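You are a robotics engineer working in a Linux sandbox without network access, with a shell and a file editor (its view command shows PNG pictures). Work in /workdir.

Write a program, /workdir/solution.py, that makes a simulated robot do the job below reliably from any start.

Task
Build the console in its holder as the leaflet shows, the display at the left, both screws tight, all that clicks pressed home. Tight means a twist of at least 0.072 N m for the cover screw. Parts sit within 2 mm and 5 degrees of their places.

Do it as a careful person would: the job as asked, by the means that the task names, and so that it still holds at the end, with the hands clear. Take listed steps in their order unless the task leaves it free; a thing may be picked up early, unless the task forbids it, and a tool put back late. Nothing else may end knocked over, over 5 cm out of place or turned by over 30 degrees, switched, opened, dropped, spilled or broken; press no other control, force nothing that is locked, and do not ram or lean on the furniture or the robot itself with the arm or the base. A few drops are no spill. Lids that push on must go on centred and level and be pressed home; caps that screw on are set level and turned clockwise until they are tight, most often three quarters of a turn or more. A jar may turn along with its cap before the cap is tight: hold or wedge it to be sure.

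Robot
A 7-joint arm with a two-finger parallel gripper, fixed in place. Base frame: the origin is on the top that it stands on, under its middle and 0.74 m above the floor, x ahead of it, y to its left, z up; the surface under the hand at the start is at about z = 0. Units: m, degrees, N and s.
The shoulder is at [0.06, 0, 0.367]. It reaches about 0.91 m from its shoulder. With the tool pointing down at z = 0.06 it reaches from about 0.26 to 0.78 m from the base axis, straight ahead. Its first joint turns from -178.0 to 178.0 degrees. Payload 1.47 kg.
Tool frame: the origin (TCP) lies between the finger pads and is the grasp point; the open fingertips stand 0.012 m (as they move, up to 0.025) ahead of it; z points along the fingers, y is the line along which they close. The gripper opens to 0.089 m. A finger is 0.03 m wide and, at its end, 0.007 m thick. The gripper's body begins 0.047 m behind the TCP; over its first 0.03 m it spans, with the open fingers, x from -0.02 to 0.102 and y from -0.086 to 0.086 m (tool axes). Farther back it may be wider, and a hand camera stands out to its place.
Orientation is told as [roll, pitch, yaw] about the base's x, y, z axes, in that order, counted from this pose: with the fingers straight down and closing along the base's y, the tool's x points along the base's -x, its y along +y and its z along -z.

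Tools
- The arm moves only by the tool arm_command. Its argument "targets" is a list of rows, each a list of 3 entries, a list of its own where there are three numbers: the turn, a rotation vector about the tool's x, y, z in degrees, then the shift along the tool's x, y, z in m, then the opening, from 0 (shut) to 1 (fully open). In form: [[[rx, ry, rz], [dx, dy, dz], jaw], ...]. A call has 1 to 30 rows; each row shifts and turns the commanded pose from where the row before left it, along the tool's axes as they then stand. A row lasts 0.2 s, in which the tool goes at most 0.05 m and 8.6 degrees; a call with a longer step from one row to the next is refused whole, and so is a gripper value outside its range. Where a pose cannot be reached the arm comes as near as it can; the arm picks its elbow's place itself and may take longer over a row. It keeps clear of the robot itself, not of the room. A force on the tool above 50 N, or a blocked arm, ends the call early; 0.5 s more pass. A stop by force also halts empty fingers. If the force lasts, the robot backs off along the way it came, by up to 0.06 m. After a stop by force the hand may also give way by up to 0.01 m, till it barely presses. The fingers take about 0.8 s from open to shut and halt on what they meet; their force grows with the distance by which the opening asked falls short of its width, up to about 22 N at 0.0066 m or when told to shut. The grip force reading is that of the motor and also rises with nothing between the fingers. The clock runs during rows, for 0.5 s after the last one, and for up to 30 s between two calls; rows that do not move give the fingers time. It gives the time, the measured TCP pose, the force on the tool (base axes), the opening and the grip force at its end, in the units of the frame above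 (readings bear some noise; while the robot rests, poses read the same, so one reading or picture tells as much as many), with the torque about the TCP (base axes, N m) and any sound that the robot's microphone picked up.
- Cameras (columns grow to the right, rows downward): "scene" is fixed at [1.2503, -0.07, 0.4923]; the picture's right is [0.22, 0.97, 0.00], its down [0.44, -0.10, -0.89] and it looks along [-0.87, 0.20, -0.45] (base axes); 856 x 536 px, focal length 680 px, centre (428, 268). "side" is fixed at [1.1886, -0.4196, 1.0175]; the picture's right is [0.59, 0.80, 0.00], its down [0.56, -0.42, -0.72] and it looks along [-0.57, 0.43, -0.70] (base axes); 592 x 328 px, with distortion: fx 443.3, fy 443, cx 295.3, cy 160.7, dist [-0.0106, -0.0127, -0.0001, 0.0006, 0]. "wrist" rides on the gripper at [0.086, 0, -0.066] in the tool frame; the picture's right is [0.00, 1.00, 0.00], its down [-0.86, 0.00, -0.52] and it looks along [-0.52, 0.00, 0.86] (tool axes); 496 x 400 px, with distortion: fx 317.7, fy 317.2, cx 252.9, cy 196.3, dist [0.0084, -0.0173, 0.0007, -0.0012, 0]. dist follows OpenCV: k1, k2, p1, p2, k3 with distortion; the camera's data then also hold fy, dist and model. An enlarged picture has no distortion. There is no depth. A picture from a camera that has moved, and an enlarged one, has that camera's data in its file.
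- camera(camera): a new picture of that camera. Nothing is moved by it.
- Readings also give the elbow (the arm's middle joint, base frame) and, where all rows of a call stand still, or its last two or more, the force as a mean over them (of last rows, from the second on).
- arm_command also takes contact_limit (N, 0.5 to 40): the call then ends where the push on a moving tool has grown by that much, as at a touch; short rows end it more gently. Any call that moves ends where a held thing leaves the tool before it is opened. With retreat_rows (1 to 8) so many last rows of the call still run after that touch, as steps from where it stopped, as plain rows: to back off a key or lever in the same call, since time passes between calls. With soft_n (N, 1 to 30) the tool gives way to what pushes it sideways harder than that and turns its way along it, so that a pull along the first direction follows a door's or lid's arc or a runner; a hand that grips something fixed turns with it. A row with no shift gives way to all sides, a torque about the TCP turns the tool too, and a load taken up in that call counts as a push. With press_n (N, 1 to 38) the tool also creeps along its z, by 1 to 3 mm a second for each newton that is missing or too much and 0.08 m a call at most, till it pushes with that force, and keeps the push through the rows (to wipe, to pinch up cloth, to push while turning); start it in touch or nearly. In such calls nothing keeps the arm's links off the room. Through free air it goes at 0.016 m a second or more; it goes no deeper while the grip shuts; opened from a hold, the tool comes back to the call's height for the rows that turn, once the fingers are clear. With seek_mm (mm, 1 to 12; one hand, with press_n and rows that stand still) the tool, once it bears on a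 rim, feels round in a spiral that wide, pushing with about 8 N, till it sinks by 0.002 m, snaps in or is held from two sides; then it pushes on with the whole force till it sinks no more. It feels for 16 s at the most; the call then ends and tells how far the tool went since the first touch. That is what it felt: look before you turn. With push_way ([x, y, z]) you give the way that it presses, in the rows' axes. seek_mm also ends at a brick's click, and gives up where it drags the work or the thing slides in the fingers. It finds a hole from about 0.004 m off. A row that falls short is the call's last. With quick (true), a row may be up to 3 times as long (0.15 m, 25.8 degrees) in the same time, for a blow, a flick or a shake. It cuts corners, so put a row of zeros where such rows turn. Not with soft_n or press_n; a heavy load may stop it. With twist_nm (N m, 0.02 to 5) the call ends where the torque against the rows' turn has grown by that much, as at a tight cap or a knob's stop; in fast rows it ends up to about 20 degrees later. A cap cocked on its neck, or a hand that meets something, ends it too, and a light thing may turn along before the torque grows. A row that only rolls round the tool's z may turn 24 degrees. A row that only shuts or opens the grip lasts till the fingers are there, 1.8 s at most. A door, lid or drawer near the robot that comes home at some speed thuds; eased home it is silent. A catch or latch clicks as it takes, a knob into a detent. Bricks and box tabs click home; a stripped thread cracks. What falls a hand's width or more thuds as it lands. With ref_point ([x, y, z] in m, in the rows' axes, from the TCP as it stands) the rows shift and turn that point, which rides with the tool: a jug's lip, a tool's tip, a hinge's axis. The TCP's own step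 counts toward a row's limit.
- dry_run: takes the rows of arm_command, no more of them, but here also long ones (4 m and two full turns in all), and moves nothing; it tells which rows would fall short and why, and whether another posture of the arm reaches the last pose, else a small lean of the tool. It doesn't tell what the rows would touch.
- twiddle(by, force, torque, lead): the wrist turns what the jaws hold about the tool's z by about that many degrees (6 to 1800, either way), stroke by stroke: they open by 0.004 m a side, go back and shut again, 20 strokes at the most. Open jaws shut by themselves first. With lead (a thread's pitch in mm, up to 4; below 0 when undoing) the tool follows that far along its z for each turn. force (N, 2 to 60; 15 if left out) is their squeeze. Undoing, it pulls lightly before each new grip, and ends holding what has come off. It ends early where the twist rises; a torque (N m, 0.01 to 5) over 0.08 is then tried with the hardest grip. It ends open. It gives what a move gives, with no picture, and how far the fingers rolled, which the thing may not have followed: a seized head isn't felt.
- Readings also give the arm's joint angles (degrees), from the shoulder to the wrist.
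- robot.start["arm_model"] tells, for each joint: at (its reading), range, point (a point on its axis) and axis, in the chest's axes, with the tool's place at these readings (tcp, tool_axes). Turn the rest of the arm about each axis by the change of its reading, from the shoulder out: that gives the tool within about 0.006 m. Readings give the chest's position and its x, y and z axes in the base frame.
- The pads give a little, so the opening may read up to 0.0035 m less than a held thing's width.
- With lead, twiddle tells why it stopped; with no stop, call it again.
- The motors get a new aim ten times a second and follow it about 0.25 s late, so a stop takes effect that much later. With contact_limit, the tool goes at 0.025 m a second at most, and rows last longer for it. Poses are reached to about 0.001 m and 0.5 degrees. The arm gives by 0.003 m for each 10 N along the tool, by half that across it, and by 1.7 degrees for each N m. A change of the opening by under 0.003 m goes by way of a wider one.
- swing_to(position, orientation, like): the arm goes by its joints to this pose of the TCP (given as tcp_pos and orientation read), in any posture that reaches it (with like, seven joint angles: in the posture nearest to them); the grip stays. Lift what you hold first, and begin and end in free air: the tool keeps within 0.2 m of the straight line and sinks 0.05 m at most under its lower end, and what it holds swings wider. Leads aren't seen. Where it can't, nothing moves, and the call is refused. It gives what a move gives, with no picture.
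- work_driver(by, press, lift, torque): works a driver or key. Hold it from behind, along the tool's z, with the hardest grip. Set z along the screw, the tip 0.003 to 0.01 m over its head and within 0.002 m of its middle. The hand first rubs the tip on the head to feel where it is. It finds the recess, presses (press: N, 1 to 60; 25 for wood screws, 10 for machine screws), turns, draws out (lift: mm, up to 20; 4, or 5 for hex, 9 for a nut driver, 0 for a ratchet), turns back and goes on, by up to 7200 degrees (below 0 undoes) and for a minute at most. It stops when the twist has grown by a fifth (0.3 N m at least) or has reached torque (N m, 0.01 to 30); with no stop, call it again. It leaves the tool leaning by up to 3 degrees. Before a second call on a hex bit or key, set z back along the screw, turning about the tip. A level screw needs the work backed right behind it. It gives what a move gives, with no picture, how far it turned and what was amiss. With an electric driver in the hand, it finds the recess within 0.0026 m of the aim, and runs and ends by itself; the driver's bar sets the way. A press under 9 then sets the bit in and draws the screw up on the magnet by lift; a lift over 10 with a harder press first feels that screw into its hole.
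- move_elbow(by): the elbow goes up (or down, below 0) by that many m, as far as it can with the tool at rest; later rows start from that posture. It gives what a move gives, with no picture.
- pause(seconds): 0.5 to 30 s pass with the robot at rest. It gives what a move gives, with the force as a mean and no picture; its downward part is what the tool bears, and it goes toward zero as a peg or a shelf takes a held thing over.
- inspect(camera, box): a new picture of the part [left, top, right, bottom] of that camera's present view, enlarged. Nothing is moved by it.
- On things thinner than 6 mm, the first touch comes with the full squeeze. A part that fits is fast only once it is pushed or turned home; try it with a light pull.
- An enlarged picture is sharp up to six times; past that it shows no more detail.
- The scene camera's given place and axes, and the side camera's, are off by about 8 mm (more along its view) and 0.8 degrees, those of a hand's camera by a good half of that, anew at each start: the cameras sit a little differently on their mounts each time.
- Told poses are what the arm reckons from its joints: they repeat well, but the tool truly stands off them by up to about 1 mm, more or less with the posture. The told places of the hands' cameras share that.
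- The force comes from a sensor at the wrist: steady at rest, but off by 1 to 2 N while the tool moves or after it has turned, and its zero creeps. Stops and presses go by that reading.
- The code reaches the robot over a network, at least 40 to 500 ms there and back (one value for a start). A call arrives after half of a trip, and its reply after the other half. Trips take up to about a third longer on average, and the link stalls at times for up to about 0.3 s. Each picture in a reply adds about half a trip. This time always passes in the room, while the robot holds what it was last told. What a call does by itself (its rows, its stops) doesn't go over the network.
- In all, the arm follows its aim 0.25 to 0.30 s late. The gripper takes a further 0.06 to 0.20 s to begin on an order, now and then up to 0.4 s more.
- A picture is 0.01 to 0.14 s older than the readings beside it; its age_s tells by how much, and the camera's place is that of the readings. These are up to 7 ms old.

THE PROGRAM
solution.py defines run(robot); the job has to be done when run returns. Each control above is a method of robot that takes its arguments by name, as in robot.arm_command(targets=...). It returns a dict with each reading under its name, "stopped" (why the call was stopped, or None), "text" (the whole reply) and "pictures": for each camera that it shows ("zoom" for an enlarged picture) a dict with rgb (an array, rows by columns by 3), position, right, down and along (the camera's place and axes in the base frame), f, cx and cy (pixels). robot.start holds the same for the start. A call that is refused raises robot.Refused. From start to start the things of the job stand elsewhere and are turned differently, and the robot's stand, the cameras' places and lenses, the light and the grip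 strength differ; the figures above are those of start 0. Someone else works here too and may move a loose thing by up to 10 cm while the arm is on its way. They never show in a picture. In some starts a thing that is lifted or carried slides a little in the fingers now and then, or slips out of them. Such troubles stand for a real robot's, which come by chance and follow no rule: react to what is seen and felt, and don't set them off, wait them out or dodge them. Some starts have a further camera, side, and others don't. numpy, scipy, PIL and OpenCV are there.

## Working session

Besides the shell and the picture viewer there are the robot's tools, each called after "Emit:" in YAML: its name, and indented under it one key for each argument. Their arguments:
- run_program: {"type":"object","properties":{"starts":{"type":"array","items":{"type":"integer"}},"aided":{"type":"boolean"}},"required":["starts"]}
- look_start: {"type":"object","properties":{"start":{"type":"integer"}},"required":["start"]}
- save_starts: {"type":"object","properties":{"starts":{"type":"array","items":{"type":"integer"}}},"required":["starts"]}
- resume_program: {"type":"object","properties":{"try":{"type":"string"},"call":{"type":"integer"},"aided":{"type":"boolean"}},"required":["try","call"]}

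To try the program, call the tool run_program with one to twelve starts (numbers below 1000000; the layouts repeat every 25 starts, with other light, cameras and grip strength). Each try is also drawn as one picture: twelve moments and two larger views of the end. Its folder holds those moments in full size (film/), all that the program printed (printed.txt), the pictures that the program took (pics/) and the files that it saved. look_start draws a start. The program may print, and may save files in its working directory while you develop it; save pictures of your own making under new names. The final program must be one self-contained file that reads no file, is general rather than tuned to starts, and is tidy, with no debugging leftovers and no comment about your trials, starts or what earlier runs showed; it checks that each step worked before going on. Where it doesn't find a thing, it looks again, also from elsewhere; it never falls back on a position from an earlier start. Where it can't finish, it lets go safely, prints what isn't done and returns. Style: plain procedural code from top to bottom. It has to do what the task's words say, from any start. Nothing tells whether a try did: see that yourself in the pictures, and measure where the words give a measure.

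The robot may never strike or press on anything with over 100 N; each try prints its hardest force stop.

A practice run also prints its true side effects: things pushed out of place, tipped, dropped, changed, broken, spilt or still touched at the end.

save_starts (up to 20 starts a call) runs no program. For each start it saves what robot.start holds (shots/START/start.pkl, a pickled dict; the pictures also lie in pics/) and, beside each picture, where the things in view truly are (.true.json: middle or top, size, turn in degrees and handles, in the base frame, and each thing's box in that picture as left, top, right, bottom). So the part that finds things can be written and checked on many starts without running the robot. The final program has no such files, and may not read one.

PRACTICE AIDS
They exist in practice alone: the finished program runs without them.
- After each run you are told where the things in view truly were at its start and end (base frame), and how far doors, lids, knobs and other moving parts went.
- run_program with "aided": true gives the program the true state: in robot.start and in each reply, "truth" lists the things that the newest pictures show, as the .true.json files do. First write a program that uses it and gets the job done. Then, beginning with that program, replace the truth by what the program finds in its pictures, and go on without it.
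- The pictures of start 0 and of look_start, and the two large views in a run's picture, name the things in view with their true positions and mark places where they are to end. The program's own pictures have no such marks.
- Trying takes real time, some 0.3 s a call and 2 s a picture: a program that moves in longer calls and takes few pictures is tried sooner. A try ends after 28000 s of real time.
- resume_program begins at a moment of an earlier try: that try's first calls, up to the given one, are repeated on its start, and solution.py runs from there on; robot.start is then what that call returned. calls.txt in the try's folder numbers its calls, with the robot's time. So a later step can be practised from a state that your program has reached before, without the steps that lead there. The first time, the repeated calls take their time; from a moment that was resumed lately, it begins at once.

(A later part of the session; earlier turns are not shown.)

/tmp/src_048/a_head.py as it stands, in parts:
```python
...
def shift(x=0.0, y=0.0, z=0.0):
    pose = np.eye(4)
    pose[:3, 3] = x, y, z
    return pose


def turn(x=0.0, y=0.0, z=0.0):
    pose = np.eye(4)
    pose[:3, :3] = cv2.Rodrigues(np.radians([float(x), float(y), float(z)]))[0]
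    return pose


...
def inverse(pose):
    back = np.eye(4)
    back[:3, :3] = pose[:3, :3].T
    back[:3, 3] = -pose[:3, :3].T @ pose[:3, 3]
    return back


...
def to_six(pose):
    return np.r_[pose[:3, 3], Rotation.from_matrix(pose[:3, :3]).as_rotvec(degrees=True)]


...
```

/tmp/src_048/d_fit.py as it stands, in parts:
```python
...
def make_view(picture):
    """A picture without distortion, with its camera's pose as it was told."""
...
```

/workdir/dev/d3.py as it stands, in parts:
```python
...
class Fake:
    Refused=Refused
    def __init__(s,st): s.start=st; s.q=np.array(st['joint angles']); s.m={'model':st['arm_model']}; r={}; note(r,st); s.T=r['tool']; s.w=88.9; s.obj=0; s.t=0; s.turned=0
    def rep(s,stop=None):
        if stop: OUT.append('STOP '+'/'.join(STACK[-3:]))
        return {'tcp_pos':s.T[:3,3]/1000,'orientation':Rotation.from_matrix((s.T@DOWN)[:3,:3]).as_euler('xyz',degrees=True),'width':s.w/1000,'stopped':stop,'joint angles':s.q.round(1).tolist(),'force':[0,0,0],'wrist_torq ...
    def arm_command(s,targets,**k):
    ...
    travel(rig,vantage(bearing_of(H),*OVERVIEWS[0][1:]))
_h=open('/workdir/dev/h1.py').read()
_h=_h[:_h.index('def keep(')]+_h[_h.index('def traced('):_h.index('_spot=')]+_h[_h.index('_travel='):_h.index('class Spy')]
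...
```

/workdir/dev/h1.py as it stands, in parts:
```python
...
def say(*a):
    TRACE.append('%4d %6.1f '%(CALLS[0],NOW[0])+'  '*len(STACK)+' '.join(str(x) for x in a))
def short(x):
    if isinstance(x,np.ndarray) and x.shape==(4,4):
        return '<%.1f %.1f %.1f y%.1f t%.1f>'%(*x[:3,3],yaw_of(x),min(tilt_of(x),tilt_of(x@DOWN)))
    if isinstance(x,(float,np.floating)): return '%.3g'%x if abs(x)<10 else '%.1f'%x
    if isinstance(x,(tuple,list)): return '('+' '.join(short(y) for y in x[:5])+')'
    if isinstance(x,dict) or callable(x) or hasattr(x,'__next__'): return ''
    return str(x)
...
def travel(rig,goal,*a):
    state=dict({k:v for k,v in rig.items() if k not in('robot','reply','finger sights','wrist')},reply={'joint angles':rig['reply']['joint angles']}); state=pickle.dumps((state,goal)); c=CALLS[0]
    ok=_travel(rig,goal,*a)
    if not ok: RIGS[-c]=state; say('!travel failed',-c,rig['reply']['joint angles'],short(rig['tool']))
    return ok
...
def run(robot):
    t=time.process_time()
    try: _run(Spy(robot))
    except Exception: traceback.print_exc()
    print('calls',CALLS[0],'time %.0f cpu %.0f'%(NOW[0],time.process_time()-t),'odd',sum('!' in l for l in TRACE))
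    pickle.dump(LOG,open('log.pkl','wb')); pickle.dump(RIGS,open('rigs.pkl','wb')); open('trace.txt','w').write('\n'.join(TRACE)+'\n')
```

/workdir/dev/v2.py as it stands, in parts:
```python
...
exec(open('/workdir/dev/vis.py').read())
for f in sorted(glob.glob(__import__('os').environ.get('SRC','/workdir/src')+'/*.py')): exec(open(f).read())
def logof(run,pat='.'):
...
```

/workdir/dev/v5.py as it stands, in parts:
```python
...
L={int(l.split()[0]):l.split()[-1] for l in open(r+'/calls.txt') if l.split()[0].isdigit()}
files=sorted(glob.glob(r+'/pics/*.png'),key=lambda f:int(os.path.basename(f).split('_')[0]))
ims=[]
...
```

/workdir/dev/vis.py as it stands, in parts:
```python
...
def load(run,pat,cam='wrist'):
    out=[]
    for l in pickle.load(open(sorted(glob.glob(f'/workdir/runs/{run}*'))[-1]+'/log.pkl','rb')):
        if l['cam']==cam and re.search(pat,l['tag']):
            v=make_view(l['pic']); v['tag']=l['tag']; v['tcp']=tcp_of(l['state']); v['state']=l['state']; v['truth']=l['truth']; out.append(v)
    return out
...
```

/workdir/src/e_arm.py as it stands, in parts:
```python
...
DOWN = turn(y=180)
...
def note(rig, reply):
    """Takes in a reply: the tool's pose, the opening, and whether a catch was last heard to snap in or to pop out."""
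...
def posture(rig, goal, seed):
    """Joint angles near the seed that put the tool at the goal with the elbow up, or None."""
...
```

View /workdir/runs/058_start217/film.png

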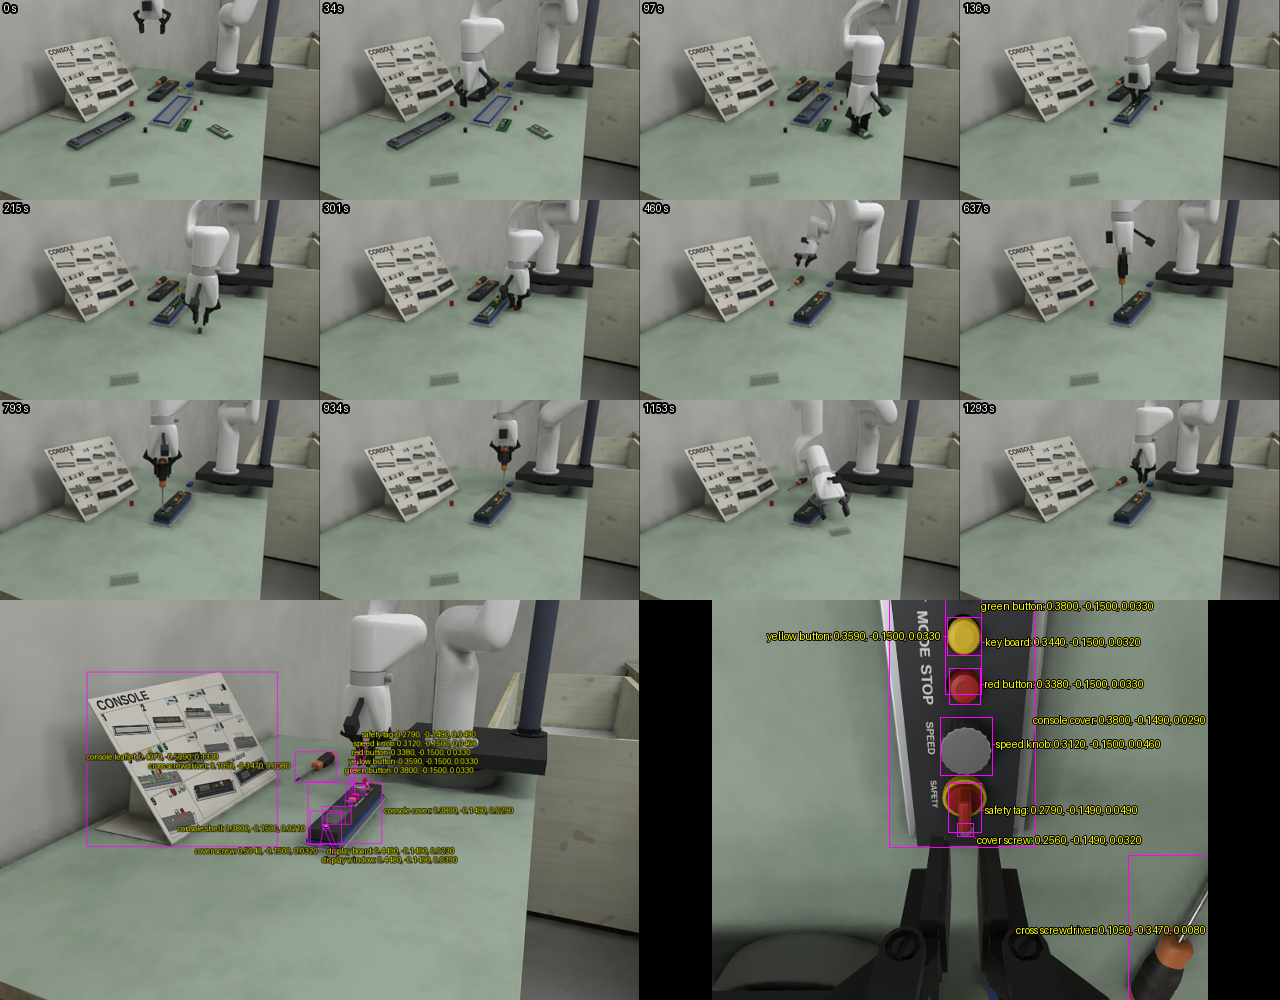

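Emit:
run_program:
  starts: [224,225,226,227,228,229,230,231]

```text
start 224: the program ran to its end; ended at 1331 s after 820 calls; force stops 0; side effects: none; picture: runs/059_start224/film.png
truly, at the start (base frame, m): console shell middle [0.382, 0.284, 0.013], turned -43.0 degrees; display board middle [0.303, 0.049, 0.008], turned 132.0 degrees; key board middle [0.209, -0.075, 0.017], turned -50.0 degrees; console cover middle [0.695, -0.172, 0.013], turned -50.0 degrees; green button middle [0.461, -0.242, 0.011], turned 2.0 degrees; yellow button middle [0.632, -0.217, 0.011], turned 40.0 degrees; red button middle [0.673, -0.298, 0.011], turned 84.0 degrees; cover screw middle [0.607, -0.406, 0.009], turned -99.0 degrees; cover screw middle [0.754, -0.352, 0.017], turned -45.0 degrees; beeper middle [0.229, 0.146, 0.008], turned -87.0 degrees; display window middle [0.305, 0.195, 0.005], turned -45.0 degrees; speed knob middle [0.526, -0.306, 0.008], turned 45.0 degrees; safety tag middle [0.613, -0.267, 0.012], turned 171.0 degrees; console leaflet middle [0.773, 0.069, 0.133], turned -50.0 degrees
truly, at the end (base frame, m): console shell middle [0.474, -0.121, 0.021], turned -45.0 degrees; display board middle [0.425, -0.072, 0.023], turned -45.0 degrees; key board middle [0.499, -0.147, 0.032], turned -45.0 degrees; console cover middle [0.474, -0.121, 0.029], turned -45.0 degrees; green button middle [0.474, -0.121, 0.033], turned -13.0 degrees; yellow button middle [0.489, -0.136, 0.033], turned 39.0 degrees; red button middle [0.503, -0.151, 0.033], turned 69.0 degrees; cover screw middle [0.561, -0.209, 0.032], turned -80.0 degrees; display window middle [0.426, -0.073, 0.039], turned -45.0 degrees; speed knob middle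 [0.522, -0.169, 0.046], turned 30.0 degrees; safety tag middle [0.545, -0.193, 0.049], turned 135.0 degrees; cross screwdriver middle [0.789, -0.158, 0.015], turned 136.0 degrees; console leaflet middle [0.773, 0.069, 0.133], turned -50.0 degrees
The left screw is tight: it bore 0.15 N m.
The right screw is tight: it bore 0.18 N m.
The console is built.

start 225: the program ran to its end; ended at 590 s after 503 calls; force stops 0; side effects: none; picture: runs/059_start225/film.png
truly, at the start (base frame, m): console shell middle [0.235, 0.291, 0.013], turned -93.0 degrees; display board middle [0.158, 0.011, 0.008], turned 71.0 degrees; key board middle [0.357, -0.049, 0.017], turned 45.0 degrees; console cover middle [0.538, 0.21, 0.013], turned -4.0 degrees; green button middle [0.707, 0.077, 0.011], turned -99.0 degrees; yellow button middle [0.581, -0.098, 0.011], turned 97.0 degrees; red button middle [0.587, 0.298, 0.011], turned 78.0 degrees; cover screw middle [0.798, 0.135, 0.017], turned 0.0 degrees; cover screw middle [0.72, 0.155, 0.009], turned -165.0 degrees; beeper middle [0.442, 0.045, 0.008], turned -129.0 degrees; display window middle [0.066, 0.275, 0.005], turned -83.0 degrees; speed knob middle [0.763, 0.082, 0.008], turned 44.0 degrees; safety tag middle [0.583, 0.006, 0.012], turned 49.0 degrees; console leaflet middle [0.516, 0.465, 0.133], turned -2.0 degrees; cross screwdriver middle [0.754, 0.289, 0.015], turned 178.0 degrees
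truly, at the end (base frame, m): console shell middle [0.489, -0.192, 0.013], turned -38.0 degrees; display board middle [0.158, 0.011, 0.008], turned 71.0 degrees; key board middle [0.357, -0.049, 0.017], turned 45.0 degrees; console cover middle [0.538, 0.21, 0.013], turned -4.0 degrees; green button middle [0.707, 0.077, 0.011], turned -99.0 degrees; yellow button middle [0.581, -0.098, 0.011], turned 97.0 degrees; red button middle [0.587, 0.298, 0.011], turned 78.0 degrees; cover screw middle [0.798, 0.135, 0.017], turned 0.0 degrees; cover screw middle [0.72, 0.155, 0.009], turned -165.0 degrees; beeper middle [0.442, 0.045, 0.008], turned -129.0 degrees; display window middle [0.066, 0.275, 0.005], turned -83.0 degrees; speed knob middle [0.763, 0.082, 0.008], turned 44.0 degrees; safety tag middle [0.583, 0.006, 0.012], turned 49.0 degrees
Stopped because the shell would not go into its seat. Not done: shell, display board, key board, beeper, green button, yellow button, red button, cover, left screw, right screw, tightening the screws, window, knob, safety tag.

start 226: the program ran to its end; ended at 1241 s after 893 calls; force stops 0; side effects: none; picture: runs/059_start226/film.png
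truly, at the start (base frame, m): console shell middle [0.112, 0.298, 0.013], turned 101.0 degrees; display board middle [0.44, 0.335, 0.008], turned -134.0 degrees; key board middle [0.301, 0.166, 0.017], turned 58.0 degrees; console cover middle [0.128, 0.622, 0.013], turned 86.0 degrees; green button middle [0.412, 0.478, 0.011], turned 49.0 degrees; yellow button middle [0.252, 0.694, 0.011], turned -171.0 degrees; red button middle [0.221, 0.706, 0.011], turned -10.0 degrees; cover screw middle [0.295, 0.735, 0.009], turned -163.0 degrees; cover screw middle [0.247, 0.64, 0.009], turned -27.0 degrees; beeper middle [0.443, 0.08, 0.008], turned -166.0 degrees; display window middle [0.236, 0.058, 0.005], turned 85.0 degrees; speed knob middle [0.345, 0.483, 0.008], turned -134.0 degrees; safety tag middle [0.199, 0.556, 0.012], turned -104.0 degrees; console leaflet middle [-0.119, 0.527, 0.133], turned 90.0 degrees; cross screwdriver middle [0.041, 0.641, 0.015], turned -94.0 degrees
truly, at the end (base frame, m): console shell middle [0.25, 0.419, 0.021], turned 90.0 degrees; display board middle [0.249, 0.351, 0.023], turned 90.0 degrees; key board middle [0.249, 0.455, 0.032], turned 90.0 degrees; console cover middle [0.249, 0.419, 0.029], turned 90.0 degrees; green button middle [0.249, 0.419, 0.033], turned 79.0 degrees; yellow button middle [0.249, 0.44, 0.033], turned -155.0 degrees; red button middle [0.249, 0.461, 0.033], turned 79.0 degrees; cover screw middle [0.25, 0.543, 0.032], turned -160.0 degrees; cover screw middle [0.25, 0.295, 0.032], turned -29.0 degrees; display window middle [0.249, 0.351, 0.039], turned 90.0 degrees; speed knob middle [0.249, 0.487, 0.046], turned -103.0 degrees; safety tag middle [0.249, 0.52, 0.049], turned -90.0 degrees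; cross screwdriver middle [0.04, 0.641, 0.015], turned -94.0 degrees; console leaflet middle [-0.119, 0.527, 0.133], turned 90.0 degrees
The left screw is tight: it bore 0.16 N m.
The right screw is tight: it bore 0.13 N m.
The console is built.

start 227: the program ran to its end; ended at 1295 s after 868 calls; force stops 0; side effects: none; picture: runs/059_start227/film.png
truly, at the start (base frame, m): console shell middle [0.198, 0.435, 0.013], turned 4.0 degrees; display board middle [0.352, 0.054, 0.008], turned -173.0 degrees; key board middle [0.243, 0.342, 0.017], turned -170.0 degrees; console cover middle [0.633, 0.373, 0.013], turned -1.0 degrees; green button middle [0.429, 0.33, 0.011], turned -152.0 degrees; yellow button middle [0.639, 0.278, 0.011], turned 26.0 degrees; red button middle [0.717, 0.218, 0.011], turned -97.0 degrees; cover screw middle [0.748, 0.285, 0.017], turned 0.0 degrees; cover screw middle [0.653, 0.216, 0.009], turned -17.0 degrees; beeper middle [0.313, 0.171, 0.008], turned 121.0 degrees; display window middle [-0.006, 0.281, 0.005], turned 55.0 degrees; speed knob middle [0.521, 0.131, 0.008], turned -89.0 degrees; safety tag middle [0.712, 0.17, 0.012], turned -43.0 degrees; console leaflet middle [0.398, 0.592, 0.133], turned 0.0 degrees; cross screwdriver middle [0.708, 0.452, 0.015], turned -179.0 degrees
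truly, at the end (base frame, m): console shell middle [0.42, 0.249, 0.021], turned 0.0 degrees; display board middle [0.352, 0.249, 0.023], turned 0.0 degrees; key board middle [0.457, 0.249, 0.032], turned 0.0 degrees; console cover middle [0.42, 0.249, 0.029], turned 0.0 degrees; green button middle [0.421, 0.249, 0.033], turned 164.0 degrees; yellow button middle [0.442, 0.249, 0.033], turned -9.0 degrees; red button middle [0.463, 0.249, 0.033], turned -112.0 degrees; cover screw middle [0.544, 0.249, 0.032], turned -44.0 degrees; cover screw middle [0.296, 0.249, 0.032], turned -46.0 degrees; beeper middle [0.523, 0.249, 0.019], turned 91.0 degrees; display window middle [0.352, 0.25, 0.039], turned 0.0 degrees; speed knob middle [0.489, 0.249, 0.046], turned -104.0 degrees; safety tag middle [0.521, 0.249, 0.049], turned 0.0 degrees; cross screwdriver middle [0.709, 0.448, 0.013], turned -176.0 degrees; console leaflet middle [0.398, 0.592, 0.133], turned 0.0 degrees
The left screw is tight: it bore 0.16 N m.
The driver slipped out of the hand.
The right screw is tight: it bore 0.19 N m.
The console is built.

start 228: the program ran to its end; ended at 1165 s after 783 calls; force stops 0; side effects: none; picture: runs/059_start228/film.png
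truly, at the start (base frame, m): console shell middle [0.435, 0.062, 0.013], turned -177.0 degrees; display board middle [0.254, -0.014, 0.008], turned 176.0 degrees; key board middle [0.348, -0.24, 0.017], turned 177.0 degrees; console cover middle [0.722, -0.197, 0.013], turned -45.0 degrees; green button middle [0.471, -0.256, 0.011], turned -110.0 degrees; yellow button middle [0.587, -0.045, 0.011], turned -164.0 degrees; red button middle [0.39, -0.155, 0.011], turned 33.0 degrees; cover screw middle [0.591, -0.292, 0.009], turned 1.0 degrees; cover screw middle [0.629, -0.319, 0.009], turned 44.0 degrees; beeper middle [0.323, 0.187, 0.008], turned -77.0 degrees; display window middle [0.258, 0.234, 0.005], turned -126.0 degrees; speed knob middle [0.666, -0.027, 0.008], turned -2.0 degrees; safety tag middle [0.539, -0.313, 0.012], turned -91.0 degrees
truly, at the end (base frame, m): console shell middle [0.473, -0.12, 0.021], turned -45.0 degrees; display board middle [0.424, -0.072, 0.023], turned -45.0 degrees; key board middle [0.498, -0.146, 0.032], turned -45.0 degrees; console cover middle [0.473, -0.12, 0.029], turned -45.0 degrees; green button middle [0.472, -0.12, 0.033], turned -125.0 degrees; yellow button middle [0.487, -0.135, 0.033], turned 151.0 degrees; red button middle [0.502, -0.15, 0.033], turned 18.0 degrees; cover screw middle [0.561, -0.208, 0.032], turned 16.0 degrees; display window middle [0.425, -0.072, 0.039], turned 135.0 degrees; speed knob middle [0.52, -0.168, 0.046], turned -47.0 degrees; safety tag middle [0.544, -0.192, 0.049], turned -45.0 degrees; cross screwdriver middle [0.802, -0.159, 0.015], turned 137.0 degrees; console leaflet middle [0.752, 0.105, 0.133], turned -42.0 degrees
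The left screw is tight: it bore 0.23 N m.
The right screw is tight: it bore 0.14 N m.
The console is built.

start 229: the program ran to its end; ended at 1285 s after 850 calls; force stops 0; side effects: none; picture: runs/059_start229/film.png
truly, at the start (base frame, m): console shell middle [0.467, -0.379, 0.013], turned 128.0 degrees; display board middle [0.605, -0.015, 0.008], turned 110.0 degrees; key board middle [0.8, -0.288, 0.017], turned 102.0 degrees; console cover middle [0.263, -0.049, 0.013], turned 131.0 degrees; green button middle [0.394, 0.078, 0.011], turned -153.0 degrees; yellow button middle [0.407, -0.179, 0.011], turned 17.0 degrees; red button middle [0.312, 0.124, 0.011], turned 56.0 degrees; cover screw middle [0.299, 0.09, 0.009], turned 173.0 degrees; cover screw middle [0.341, 0.18, 0.009], turned 145.0 degrees; beeper middle [0.669, -0.447, 0.008], turned 24.0 degrees; display window middle [0.607, -0.316, 0.005], turned -171.0 degrees; speed knob middle [0.49, 0.038, 0.008], turned -144.0 degrees; safety tag middle [0.519, 0.145, 0.012], turned 132.0 degrees; cross screwdriver middle [0.191, -0.135, 0.015], turned -40.0 degrees; console leaflet middle [0.192, -0.346, 0.133], turned 133.0 degrees
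truly, at the end (base frame, m): console shell middle [0.445, -0.092, 0.021], turned 135.0 degrees; display board middle [0.493, -0.141, 0.023], turned 135.0 degrees; key board middle [0.418, -0.066, 0.032], turned 135.0 degrees; console cover middle [0.445, -0.092, 0.029], turned 135.0 degrees; green button middle [0.444, -0.092, 0.033], turned 147.0 degrees; yellow button middle [0.429, -0.077, 0.033], turned 2.0 degrees; red button middle [0.414, -0.062, 0.033], turned -34.0 degrees; cover screw middle [0.357, -0.004, 0.032], turned 56.0 degrees; beeper middle [0.372, -0.019, 0.019], turned 9.0 degrees; display window middle [0.493, -0.14, 0.039], turned 135.0 degrees; speed knob middle [0.396, -0.044, 0.046], turned 171.0 degrees; safety tag middle [0.373, -0.021, 0.049], turned 136.0 degrees; cross screwdriver middle [0.192, -0.136, 0.015], turned -40.0 degrees; console leaflet middle [0.192, -0.346, 0.133], turned 133.0 degrees
The left screw is tight: it bore 0.16 N m.
The right screw is tight: it bore 0.15 N m.
The console is built.

start 230: the program ran to its end; ended at 1288 s after 895 calls; force stops 0; side effects: none; picture: runs/059_start230/film.png
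truly, at the start (base frame, m): console shell middle [0.634, -0.317, 0.013], turned -175.0 degrees; display board middle [0.766, -0.015, 0.008], turned -109.0 degrees; key board middle [0.767, -0.133, 0.017], turned 176.0 degrees; console cover middle [0.275, -0.248, 0.013], turned 180.0 degrees; green button middle [0.53, -0.253, 0.011], turned 8.0 degrees; yellow button middle [0.412, -0.305, 0.011], turned 96.0 degrees; red button middle [0.568, -0.244, 0.011], turned 162.0 degrees; cover screw middle [0.224, -0.146, 0.009], turned -51.0 degrees; cover screw middle [0.334, -0.085, 0.009], turned 168.0 degrees; beeper middle [0.561, 0.001, 0.008], turned 82.0 degrees; display window middle [0.873, -0.058, 0.005], turned 82.0 degrees; speed knob middle [0.397, -0.004, 0.008], turned 120.0 degrees; safety tag middle [0.448, -0.249, 0.012], turned 139.0 degrees; cross screwdriver middle [0.246, -0.359, 0.015], turned -12.0 degrees; console leaflet middle [0.482, -0.52, 0.133], turned -179.0 degrees
truly, at the end (base frame, m): console shell middle [0.479, -0.15, 0.021], turned 180.0 degrees; display board middle [0.547, -0.149, 0.023], turned -180.0 degrees; key board middle [0.443, -0.149, 0.032], turned 180.0 degrees; console cover middle [0.479, -0.149, 0.029], turned -180.0 degrees; green button middle [0.479, -0.149, 0.033], turned 8.0 degrees; yellow button middle [0.458, -0.149, 0.033], turned -174.0 degrees; red button middle [0.437, -0.149, 0.033], turned -169.0 degrees; cover screw middle [0.355, -0.149, 0.032], turned -138.0 degrees; beeper middle [0.376, -0.149, 0.019], turned 82.0 degrees; display window middle [0.547, -0.149, 0.039], turned 0.0 degrees; speed knob middle [0.411, -0.149, 0.046], turned 121.0 degrees; safety tag middle [0.378, -0.149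, 0.049], turned -180.0 degrees; cross screwdriver middle [0.246, -0.358, 0.015], turned -13.0 degrees; console leaflet middle [0.482, -0.52, 0.133], turned -179.0 degrees
The left screw is tight: it bore 0.19 N m.
The right screw is tight: it bore 0.21 N m.
The console is built.

start 231: the program ran to its end; ended at 1849 s after 1157 calls; force stops 0; side effects: none; picture: runs/059_start231/film.png
truly, at the start (base frame, m): console shell middle [0.496, 0.113, 0.013], turned -49.0 degrees; display board middle [0.374, 0.086, 0.008], turned -148.0 degrees; key board middle [0.316, -0.144, 0.017], turned 52.0 degrees; console cover middle [0.664, -0.171, 0.013], turned -46.0 degrees; green button middle [0.52, -0.01, 0.011], turned 104.0 degrees; yellow button middle [0.625, -0.366, 0.011], turned 89.0 degrees; red button middle [0.641, -0.008, 0.011], turned 169.0 degrees; cover screw middle [0.591, -0.393, 0.009], turned -158.0 degrees; cover screw middle [0.465, -0.388, 0.009], turned -86.0 degrees; beeper middle [0.333, 0.194, 0.008], turned 140.0 degrees; display window middle [0.199, 0.029, 0.005], turned 5.0 degrees; speed knob middle [0.606, -0.271, 0.008], turned -59.0 degrees; safety tag middle [0.382, -0.184, 0.012], turned -33.0 degrees
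truly, at the end (base frame, m): console shell middle [0.474, -0.12, 0.021], turned -45.0 degrees; display board middle [0.426, -0.073, 0.023], turned -45.0 degrees; key board middle [0.499, -0.146, 0.032], turned -45.0 degrees; console cover middle [0.474, -0.121, 0.029], turned -45.0 degrees; green button middle [0.473, -0.121, 0.033], turned 58.0 degrees; yellow button middle [0.488, -0.136, 0.033], turned 74.0 degrees; red button middle [0.503, -0.15, 0.033], turned 154.0 degrees; cover screw middle [0.561, -0.208, 0.032], turned -170.0 degrees; display window middle [0.426, -0.072, 0.039], turned -45.0 degrees; speed knob middle [0.522, -0.169, 0.046], turned -74.0 degrees; safety tag middle [0.545, -0.192, 0.049], turned -45.0 degrees; cross screwdriver middle [0.74, -0.107, 0.015], turned 136.0 degrees; console leaflet middle [0.813, 0.047, 0.133], turned -49.0 degrees
The cover slipped out of the hand.
The driver slipped out of the hand.
The left screw is tight: it bore 0.16 N m.
The driver slipped out of the hand.
The driver slipped out of the hand.
The right screw is tight: it bore 0.17 N m.
The window slipped out of the hand.
The console is built.
```

View /workdir/runs/059_start225/film.png

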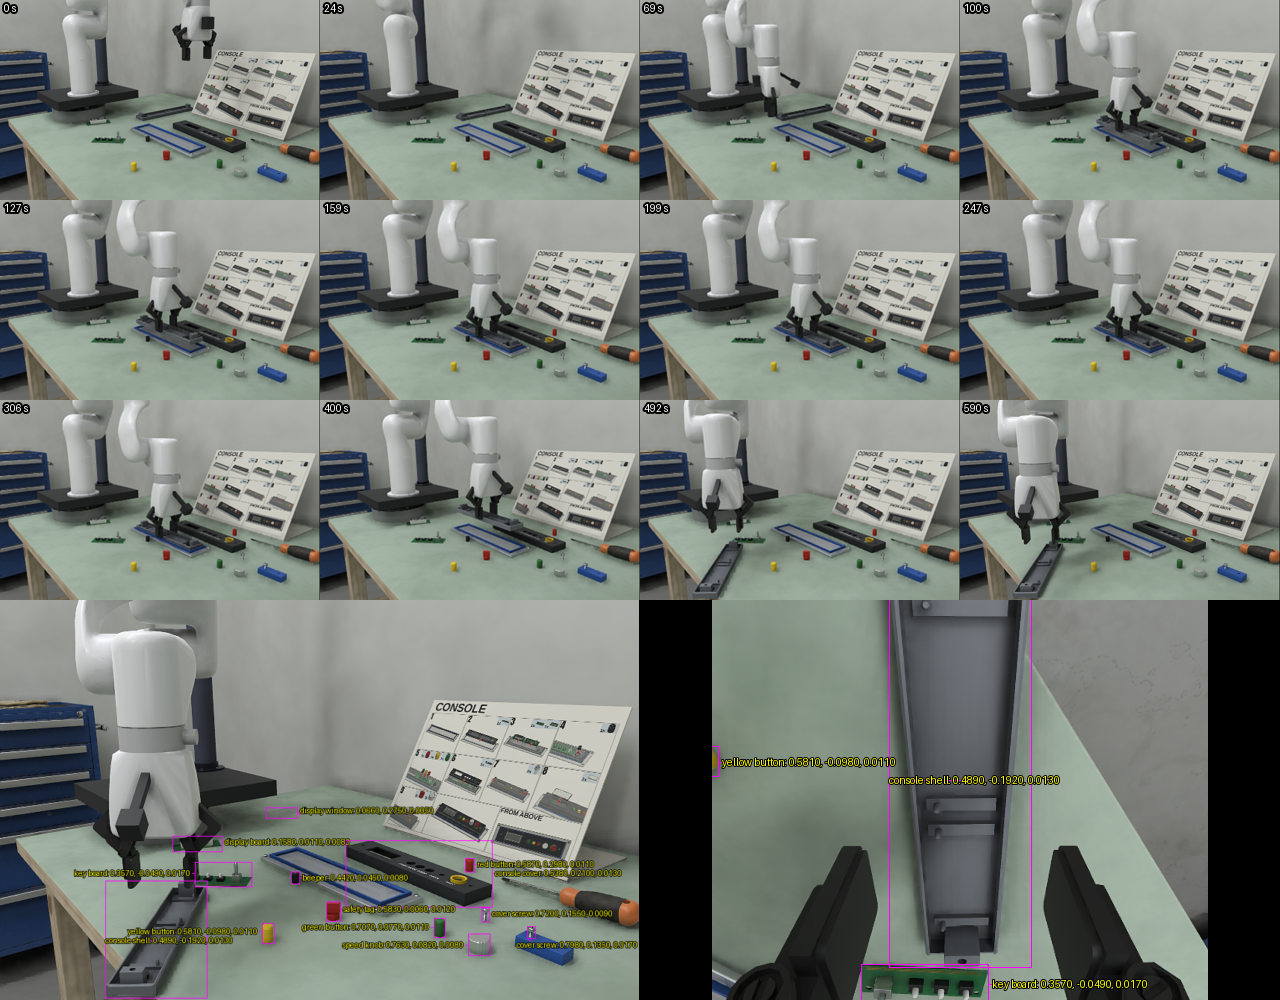

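```bash
cd /workdir; head -175 runs/059_start225/calls.txt | awk '{printf "%s:%s:%s ",$1,$2,substr($4,1,3)}'; echo; ls runs/059_start225/pics | grep png | head -90 | tr '\n' ' '; sed -n 139,225p src/e_arm.py
```

```text
1:1.0:arm 2:3.6:swi 3:5.9:swi 4:7.0:arm 5:7.1:cam 6:9.7:swi 7:12.2:swi 8:14.1:arm 9:14.2:cam 10:15.2:swi 11:16.2:arm 12:16.3:ins 13:16.5:ins 14:18.6:cam 15:18.8:ins 16:19.1:ins 17:19.4:ins 18:19.7:ins 19:19.9:ins 20:20.2:ins 21:20.5:ins 22:20.7:ins 23:21.0:ins 24:22.7:swi 25:23.7:arm 26:23.8:cam 27:24.0:ins 28:24.3:ins 29:24.6:ins 30:24.8:ins 31:25.1:ins 32:25.4:ins 33:25.7:ins 34:26.0:ins 35:26.2:ins 36:29.3:swi 37:31.1:arm 38:31.2:cam 39:31.4:ins 40:31.7:ins 41:32.0:ins 42:32.3:ins 43:32.5:ins 44:32.8:ins 45:33.1:ins 46:33.4:ins 47:33.6:ins 48:37.0:swi 49:38.1:arm 50:38.2:ins 51:40.1:swi 52:41.2:arm 53:41.3:ins 54:43.8:swi 55:44.8:arm 56:44.9:ins 57:47.1:swi 58:48.1:arm 59:48.3:ins 60:68.6:arm 61:73.7:swi 62:74.8:arm 63:74.9:ins 64:77.0:arm 65:77.1:ins 66:78.7:arm 67:81.3:arm 68:83.3:arm 69:83.4:ins 70:84.9:arm 71:88.5:swi 72:89.7:arm 73:89.8:ins 74:91.0:arm 75:93.1:arm 76:94.2:arm 77:95.2:arm 78:96.3:arm 79:97.3:arm 80:98.5:arm 81:100.2:arm 82:101.0:swi 83:101.2:ins 84:102.3:arm 85:104.2:arm 86:105.3:arm 87:106.5:arm 88:107.5:arm 89:108.6:arm 90:109.7:arm 91:110.7:arm 92:112.0:arm 93:113.6:arm 94:114.5:swi 95:114.6:ins 96:115.7:arm 97:117.6:arm 98:118.7:arm 99:119.7:arm 100:120.8:arm 101:121.8:arm 102:122.9:arm 103:123.9:arm 104:125.2:arm 105:126.8:arm 106:127.7:swi 107:127.8:ins 108:128.9:arm 109:131.1:arm 110:132.2:arm 111:133.2:arm 112:134.2:arm 113:135.3:arm 114:136.5:arm 115:138.2:arm 116:139.0:swi 117:139.2:ins 118:140.3:arm 119:142.5:arm 120:143.5:arm 121:144.6:arm 122:145.6:arm 123:146.7:arm 124:148.1:arm 125:149.7:arm 126:150.6:swi 127:150.7:ins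 128:151.9:arm 129:153.8:arm 130:154.9:arm 131:155.9:arm 132:157.0:arm 133:158.0:arm 134:159.1:arm 135:160.1:arm 136:161.1:arm 137:162.4:arm 138:164.0:arm 139:164.9:swi 140:166.2:arm 141:167.8:swi 142:169.1:arm 143:169.2:ins 144:170.9:arm 145:172.0:arm 146:173.0:arm 147:174.1:arm 148:175.1:arm 149:176.2:arm 150:177.8:arm 151:179.5:arm 152:180.4:arm 153:181.4:arm 154:182.6:swi 155:183.7:arm 156:183.8:ins 157:185.9:arm 158:186.0:ins 159:187.6:arm 160:190.1:arm 161:191.5:arm 162:191.6:ins 163:193.0:arm 164:194.6:swi 165:195.9:arm 166:196.0:ins 167:197.2:arm 168:199.3:arm 169:200.4:arm 170:201.4:arm 171:202.5:arm 172:203.7:arm 173:205.4:arm 174:206.2:swi 175:206.3:ins 
000_scene.png 000_side.png 000_wrist.png 006_wrist.png 011_wrist.png 014_zoom.png 015_zoom.png 016_wrist.png 018_zoom.png 019_zoom.png 020_zoom.png 021_zoom.png 022_zoom.png 023_zoom.png 024_zoom.png 025_zoom.png 026_zoom.png 030_wrist.png 031_zoom.png 032_zoom.png 033_zoom.png 034_zoom.png 035_zoom.png 036_zoom.png 037_zoom.png 038_zoom.png 039_zoom.png 043_wrist.png 044_zoom.png 045_zoom.png 046_zoom.png 047_zoom.png 048_zoom.png 049_zoom.png 050_zoom.png 051_zoom.png 052_zoom.png 056_zoom.png 059_zoom.png 063_zoom.png 066_zoom.png 072_zoom.png 074_zoom.png 079_zoom.png 084_zoom.png 096_zoom.png 110_zoom.png 124_zoom.png 135_zoom.png 147_zoom.png 165_zoom.png 179_zoom.png 181_zoom.png 186_zoom.png 190_zoom.png 200_zoom.png 210_zoom.png 223_zoom.png 235_zoom.png 246_zoom.png 262_zoom.png 276_zoom.png 278_zoom.png 283_zoom.png 287_zoom.png 297_zoom.png 306_zoom.png 319_zoom.png 330_zoom.png 339_zoom.png 355_zoom.png 369_zoom.png 371_zoom.png 375_zoom.png 380_zoom.png 392_zoom.png 402_zoom.png 413_zoom.png 425_zoom.png 434_zoom.png 449_zoom.png 463_zoom.png 465_zoom.png 469_zoom.png 473_zoom.png 482_zoom.png 492_zoom.png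 504_zoom.png 514_zoom.png 524_zoom.png     """Goes down toward the goal till the tool meets something, and pushes on till it bears the wanted force.

    The arm yields outward as well as upward, so each step leans against that. The load is taken off
    again at the end. Gives the height that was reached.
    """
    tare, spot, asked, rig["snapped"] = force(rig), goal.copy(), 0.0, False
    for _ in range(24):
        if asked == 0:
            touch(rig, shift(z=goal[2, 3] - spot[2, 3]) @ spot)
        load, spot[2, 3] = force(rig) - tare, rig["tool"][2, 3]
        if load[2] > wanted - 1 or spot[2, 3] < goal[2, 3] + 0.6 or length(spot[:2, 3] - goal[:2, 3]) > 2.5:
            break
        spot[:2, 3] += 0.25 * load[:2]
        asked = min(asked, 1.5 * load[2] + 2) + min(4, wanted - load[2])
        if move(rig, [bearing_down(rig, spot, asked)], settle=1):
            break
        asked *= force(rig)[2] - tare[2] > 0.8
    spot[2, 3] = rig["tool"][2, 3]
    move(rig, [spot], step=4.0, settle=1)
    return spot[2, 3]


def corners(size, pose, margin=0.0):
    long, wide, high = np.array(size) / [2, 2, 1] + margin
    return apply(pose, [(x, y, z) for x in (-long, long) for y in (-wide, wide) for z in (-margin, high)])


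def look(rig, points=None):
    """A view from the hand camera, enlarged round the points if some are given."""
    camera = dict(rig["wrist"], pose=rig["tool"] @ rig["mount"])
    if points is None:
        picture = rig["robot"].camera(camera="wrist")["pictures"]["wrist"]
    else:
        limit = np.array(camera["rgb"].shape[1::-1])
        uv = np.clip(pixels(camera, points), 0, limit)
        half = limit * np.clip(((uv.max(0) - uv.min(0)) / limit).max(), 1 / 5, 1) / 2
        middle = np.clip((uv.max(0) + uv.min(0)) / 2, half, limit - half)
        box = [int(round(value)) for value in (*(middle - half), *(middle + half))]
        picture = rig["robot"].inspect(camera="wrist", box=box)["pictures"]["zoom"]
    return dict(make_view(picture), pose=camera["pose"], tool=rig["tool"],
                hiders=[(finger_solids(rig["width"]), rig["tool"]), (STAND[:1], np.eye(4))])


def calibrate_mount(rig):
    """Finds how the hand camera sits on the hand, from the outline of the open fingers."""
    shape, tool = open_fingers_shape(), rig["tool"]
    views = [dict(look(rig, corners((44, 22, 28), tool @ shift(0, y, -10))), hiders=[]) for y in (-51, 51)]
    camera, best = views[0]["pose"], (tool, 0.0)
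    for view in views:
        for depth in range(-27, 28, 3):
            pose = search(shape, [shift(*camera[:3, 2] * depth) @ tool], [view], (16, 16, 0), camera)[0]
            for reach in (1.5, 0.8):
                pose, share = refine(shape, pose, views, (9, 9, 9, 0.7, 0.7, 0.7), camera, reach, expected=tool)
            best = max(best, (pose, share), key=lambda fit: fit[1])
    if best[1] > 0.75:
        rig["mount"] = inverse(best[0]) @ camera
        rig["finger sights"] = [(view, shape, best[0]) for view in views]


def polish_mount(rig, sights, holder):
    """Fits the camera's mount and the holder's pose together, to sights of the holder and of the fingers.

    A sight is a view, a shape, and the pose at which that view alone shows the shape. Gives the holder's pose.
    """
    marks = []
    for view, shape, pose in sights:
        points, ways = outline(shape, pose, view)
        normals, gaps, weights, _ = edge_gaps(view, pose, points, ways, 0.2)
        uv = pixels(view, apply(pose, points)) + gaps[:, None] * normals
        marks.append((view, shape is HOLDER, points, uv, normals, weights))
    for _ in range(4):
        matrix, pull = np.diag([1.0] * 9 + [1e8, 1e8, 1.0]), np.zeros(12)
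        for view, of_holder, points, uv, normals, weights in marks:
            view, pose = dict(view, pose=view["tool"] @ rig["mount"]), holder if of_holder else view["tool"]
            rates = np.c_[-gap_rates(view, pose, points, normals, view["pose"]),
                          gap_rates(view, pose, points, normals, holder) * of_holder]
            matrix += rates.T @ (rates * weights[:, None])
            pull += rates.T @ (np.sum((uv - pixels(view, apply(pose, points))) * normals, 1) * weights)
        change = np.linalg.solve(matrix, pull)
        rig["mount"], holder = rig["mount"] @ from_six(change[:6]), holder @ from_six(change[6:])
    return holder
```

```bash
cd /workdir && cat runs/059_start225/pics/000_wrist.json; echo; cat > dev/replay.py <<'EOF'
"""replay.py RUN NPICS : runs survey and the first offers on a run's saved pictures"""
import sys,json,glob,pickle,os; RUN,NP=sys.argv[1],int(sys.argv[2]); sys.argv=['x']
for f in sorted(glob.glob(os.environ.get('SRC','/workdir/src')+'/*.py')): exec(open(f).read())
D='/workdir/runs/'+RUN
def pic(f): return dict(json.load(open(f[:-4]+'.json')),rgb=cv2.imread(f)[:,:,::-1].copy())
FILES=[f for f in sorted(glob.glob(D+'/pics/*.png'),key=lambda f:int(f.split('/')[-1].split('_')[0])) if '/000_' not in f][:NP]
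st=pickle.load(open(f'/workdir/shots/{int(RUN.split("start")[1])%25}/start.pkl','rb')); r0={}; note(r0,st)
M0=inverse(r0['tool'])@make_view(st['pictures']['wrist'])['told']
if os.path.exists(f'/workdir/shots/{RUN.split("start")[1]}/start.pkl'):
    st=pickle.load(open(f'/workdir/shots/{RUN.split("start")[1]}/start.pkl','rb')); note(r0,st); M0=inverse(r0['tool'])@make_view(st['pictures']['wrist'])['told']
st['pictures']={f.split('_')[-1][:-4]:pic(f) for f in glob.glob(D+'/pics/000_*.png')}
T0=make_view(st['pictures']['wrist'])['told']@inverse(M0); st['tcp_pos']=T0[:3,3]/1000; st['orientation']=Rotation.from_matrix((T0@DOWN)[:3,:3]).as_euler('xyz',degrees=True)
class Refused(Exception): pass
class Fake:
    Refused=Refused
    def __init__(s): s.start=st; s.m={'model':st['arm_model']}; s.T=T0; s.q=np.array(st['joint angles']); s.w=88.9
    def rep(s): return {'tcp_pos':s.T[:3,3]/1000,'orientation':Rotation.from_matrix((s.T@DOWN)[:3,:3]).as_euler('xyz',degrees=True),'width':s.w/1000,'stopped':None,'joint angles':s.q.round(1).tolist(),'force':[0,0,0],'text':'','time':0}
    def arm_command(s,targets,**k):
        for r,d,j in targets:
            s.T=s.T@shift(*1000*np.array(d))@turn(*r); q=posture(s.m,s.T,s.q); s.q=s.q if q is None else q; s.w=max(j*88.9,52)
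        return s.rep()
    def swing_to(s,position,orientation,like):
        T=shift(*1000*np.array(position)); T[:3,:3]=Rotation.from_euler('xyz',orientation,degrees=True).as_matrix(); s.T=T@DOWN; s.q=np.array(like); return s.rep()
    def camera(s,camera): return dict(s.rep(),pictures={'wrist':pic(FILES.pop(0))})
    def inspect(s,camera,box): return dict(s.rep(),pictures={'zoom':pic(FILES.pop(0))})
_l0=look
def look(rig,points=None):
    rig['tool']=make_view(pic(FILES[0]))['told']@inverse(M0); return _l0(rig,points)
def push(rig,goal,w): return goal[2,3]+9
_pm=polish_mount
def polish_mount(rig,sights,holder):
    for v,s,p in sights[:-4]: say('sight',short(p),short(v['tool']))
    say('mount before',to_six(inverse(M0)@rig['mount']).round(2).tolist()); h=_pm(rig,sights,holder); say('mount after',to_six(inverse(M0)@rig['mount']).round(2).tolist(),short(h)); return h
exec(open('/workdir/dev/h1.py').read())
os.makedirs('/workdir/runs/replay_'+RUN,exist_ok=True); os.chdir('/workdir/runs/replay_'+RUN)
def stand_clear(rig): pass
run(Fake())
EOF
export OMP_NUM_THREADS=1 OPENBLAS_NUM_THREADS=1; python dev/replay.py 059_start225 47; cut -c1-170 runs/replay_059_start225/trace.txt | grep -v "spotted\|travel" | head -70
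```

```text
{"position": [0.4012, 0.2152, 0.3295], "right": [-0.0099, 1.0, 0.0011], "down": [0.8538, 0.008, 0.5206], "along": [0.5205, 0.0061, -0.8538], "f": 317.7, "cx": 252.9, "cy": 196.3, "fy": 317.2, "dist": [0.0084, -0.0173, 0.0007, -0.0012, 0], "model": "radial", "age_s": 0.046}
Stopped because list index out of range. Not done: shell, display board, key board, beeper, green button, yellow button, red button, cover, left screw, right screw, tightening the screws, window, knob, safety tag.
calls 98 time 0 cpu 29 odd 0
   0    0.0 survey 
   1    0.0   holder_bearing 
   8    0.0   holder_bearing -> 14.0
  10    0.0   calibrate_mount  -> None
  22    0.0   panorama 4
  34    0.0   panorama 5
  46    0.0   panorama 6
  46    0.0   refine holder [4] 0.98 [0.3, 0.02, -0.65, 0.0, -0.0, -0.05]
  46    0.0   refine holder [5] 0.98 [-0.34, 0.47, 0.39, -0.01, 0.0, 0.02]
  46    0.0   refine holder [6] 1.00 [0.14, 0.51, -1.46, 0.0, -0.0, 0.0]
  46    0.0   find_leaflet <466.5 96.5 6.5 y0.2 t0.0> (  ) -> (<513.6 368.8 -3.7 y-2.0 t0.4> 0.748)
  49    0.0   refine holder [7] 0.97 [0.02, 0.29, 0.66, 0.29, -0.22, 0.23]
  52    0.0   refine holder [8] 0.99 [0.05, -0.22, -0.66, 0.15, -0.17, 0.14]
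  55    0.0   refine holder [9] 1.00 [0.09, 0.43, 0.91, 0.71, -0.01, 0.04]
  58    0.0   refine holder [10] 0.96 [0.12, 0.94, 1.67, 0.32, -0.02, 0.19]
  58    0.0   sight <466.5 96.5 6.5 y0.2 t0.0> <507.6 -160.9 484.6 y-20.0 t24.1>
  58    0.0   sight <468.1 101.4 8.2 y0.5 t0.4> <336.8 94.1 84.4 y0.1 t0.2>
  58    0.0   sight <468.3 100.5 7.6 y0.4 t0.2> <546.8 95.3 84.0 y-0.0 t0.2>
  58    0.0   sight <471.0 101.5 8.3 y0.3 t0.7> <599.1 96.5 83.4 y69.9 t0.1>
  58    0.0   sight <470.1 102.3 7.8 y0.4 t0.3> <325.6 57.6 83.9 y70.1 t0.1>
  58    0.0   sight <539.0 116.4 485.9 y13.1 t32.8> <539.4 112.9 477.3 y13.1 t33.1>
  58    0.0   sight <539.0 116.4 485.9 y13.1 t32.8> <539.4 112.9 477.3 y13.1 t33.1>
  58    0.0   mount before [3.23, 1.18, 8.44, 0.28, 0.23, 0.12]
  58    0.0   mount after [4.01, 1.3, 8.21, 0.42, -0.44, -0.08] <469.2 102.1 8.1 y0.2 t0.0>
  58    0.0   unknown: []
  58    0.0 survey -> None
  58    0.0 fit_part  shell
  58    0.0   fetch  shell ((<0.0 -0.0 30.1 y-0.0 t0.0> 52 0.000962))
  58    0.0     take  shell <235.4 295.0 -0.0 y-92.3 t0.0> <0.0 -0.0 30.1 y-0.0 t0.0> 52
  59    0.0       approach  shell <235.4 295.0 -0.0 y-92.3 t0.0> <0.0 -0.0 30.1 y-0.0 t0.0>
  62    0.0         close_fit shell <235.4 295.0 -0.0 y-92.3 t0.0> ()[11] -> (<232.9 294.1 -0.3 y-92.5 t0.0> 0.93)
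  64    0.0         close_fit shell <232.9 294.1 -0.3 y-92.5 t0.0> ( )[11, 12] -> (<231.6 294.2 0.0 y-92.5 t0.0> 0.83)
  64    0.0         standing_form  shell <231.6 294.2 0.0 y-92.5 t0.0> ( ) -> shell
  64    0.0       approach -> <231.6 294.2 0.0 y-92.5 t0.0>
  68    0.0       refine shell [13] 0.94 [-0.7, -0.17, 0.01, 0.08, 0.07, -0.44]
  68    0.0     take -> True F[0 0 0] w52.0
  68    0.0   fetch -> None
  68    0.0   put_in  shell
  71    0.0     offer  shell (0 0)
  72    0.0       check_grip  
  72    0.0         refine shell [14] 0.96 [0.08, 0.14, 0.24, 0.25, 0.1, -0.01]
  72    0.0       check_grip -> None [  -0.9   -0.5   30.2 -179.5   -0.1   -0.5]
  72    0.0       refine holder [14] 0.00 [0.0, 0.0, 0.0, 0.0, 0.0, 0.0]
  73    0.0       push  <469.9 101.8 33.2 y0.3 t0.6> 12 -> 42.2 F[0 0 0] w52.0
  73    0.0     offer -> 4
  75    0.0     offer  shell (0 0)
  76    0.0       check_grip  
  76    0.0         refine shell [15] 0.97 [-0.03, 0.02, 0.21, 0.07, 0.17, -0.06]
  76    0.0       check_grip -> None [  -0.9   -0.6   29.9 -179.5   -0.2   -0.7]
  76    0.0       refine holder [15] 0.00 [0.0, 0.0, 0.0, 0.0, 0.0, 0.0]
  77    0.0       push  <469.8 101.8 33.0 y0.3 t0.7> 12 -> 42.0 F[0 0 0] w52.0
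  77    0.0     offer -> 4
  79    0.0     offer  shell (0.7 0)
  80    0.0       check_grip  
  80    0.0         refine shell [16] 0.97 [-0.01, 0.02, 0.16, 0.15, 0.09, -0.04]
  80    0.0       check_grip -> None [  -0.9   -0.6   29.8 -179.3   -0.3   -0.9]
  80    0.0       refine holder [16] 0.00 [0.0, 0.0, 0.0, 0.0, 0.0, 0.0]
  81    0.0       push  <470.5 101.9 32.9 y0.4 t0.9> 12 -> 41.9 F[0 0 0] w52.0
  81    0.0     offer -> 4
  83    0.0     offer  shell (-0.7 0)
  84    0.0       check_grip  
  84    0.0         refine shell [17] 0.97 [0.02, 0.01, 0.07, 0.08, -0.13, -0.02]
  84    0.0       check_grip -> None [  -0.9   -0.6   29.7 -179.2   -0.3   -0.7]
  84    0.0       refine holder [17] 0.00 [0.0, 0.0, 0.0, 0.0, 0.0, 0.0]
  85    0.0       push  <469.2 101.9 32.8 y0.4 t0.9> 12 -> 41.8 F[0 0 0] w52.0
  85    0.0     offer -> 4
  87    0.0     offer  shell (0 0.6)
  88    0.0       check_grip  
  88    0.0         refine shell [18] 0.97 [-0.02, 0.01, 0.18, 0.05, 0.05, -0.03]
  88    0.0       check_grip -> None [  -0.9   -0.6   29.5 -179.2   -0.4   -0.8]
```

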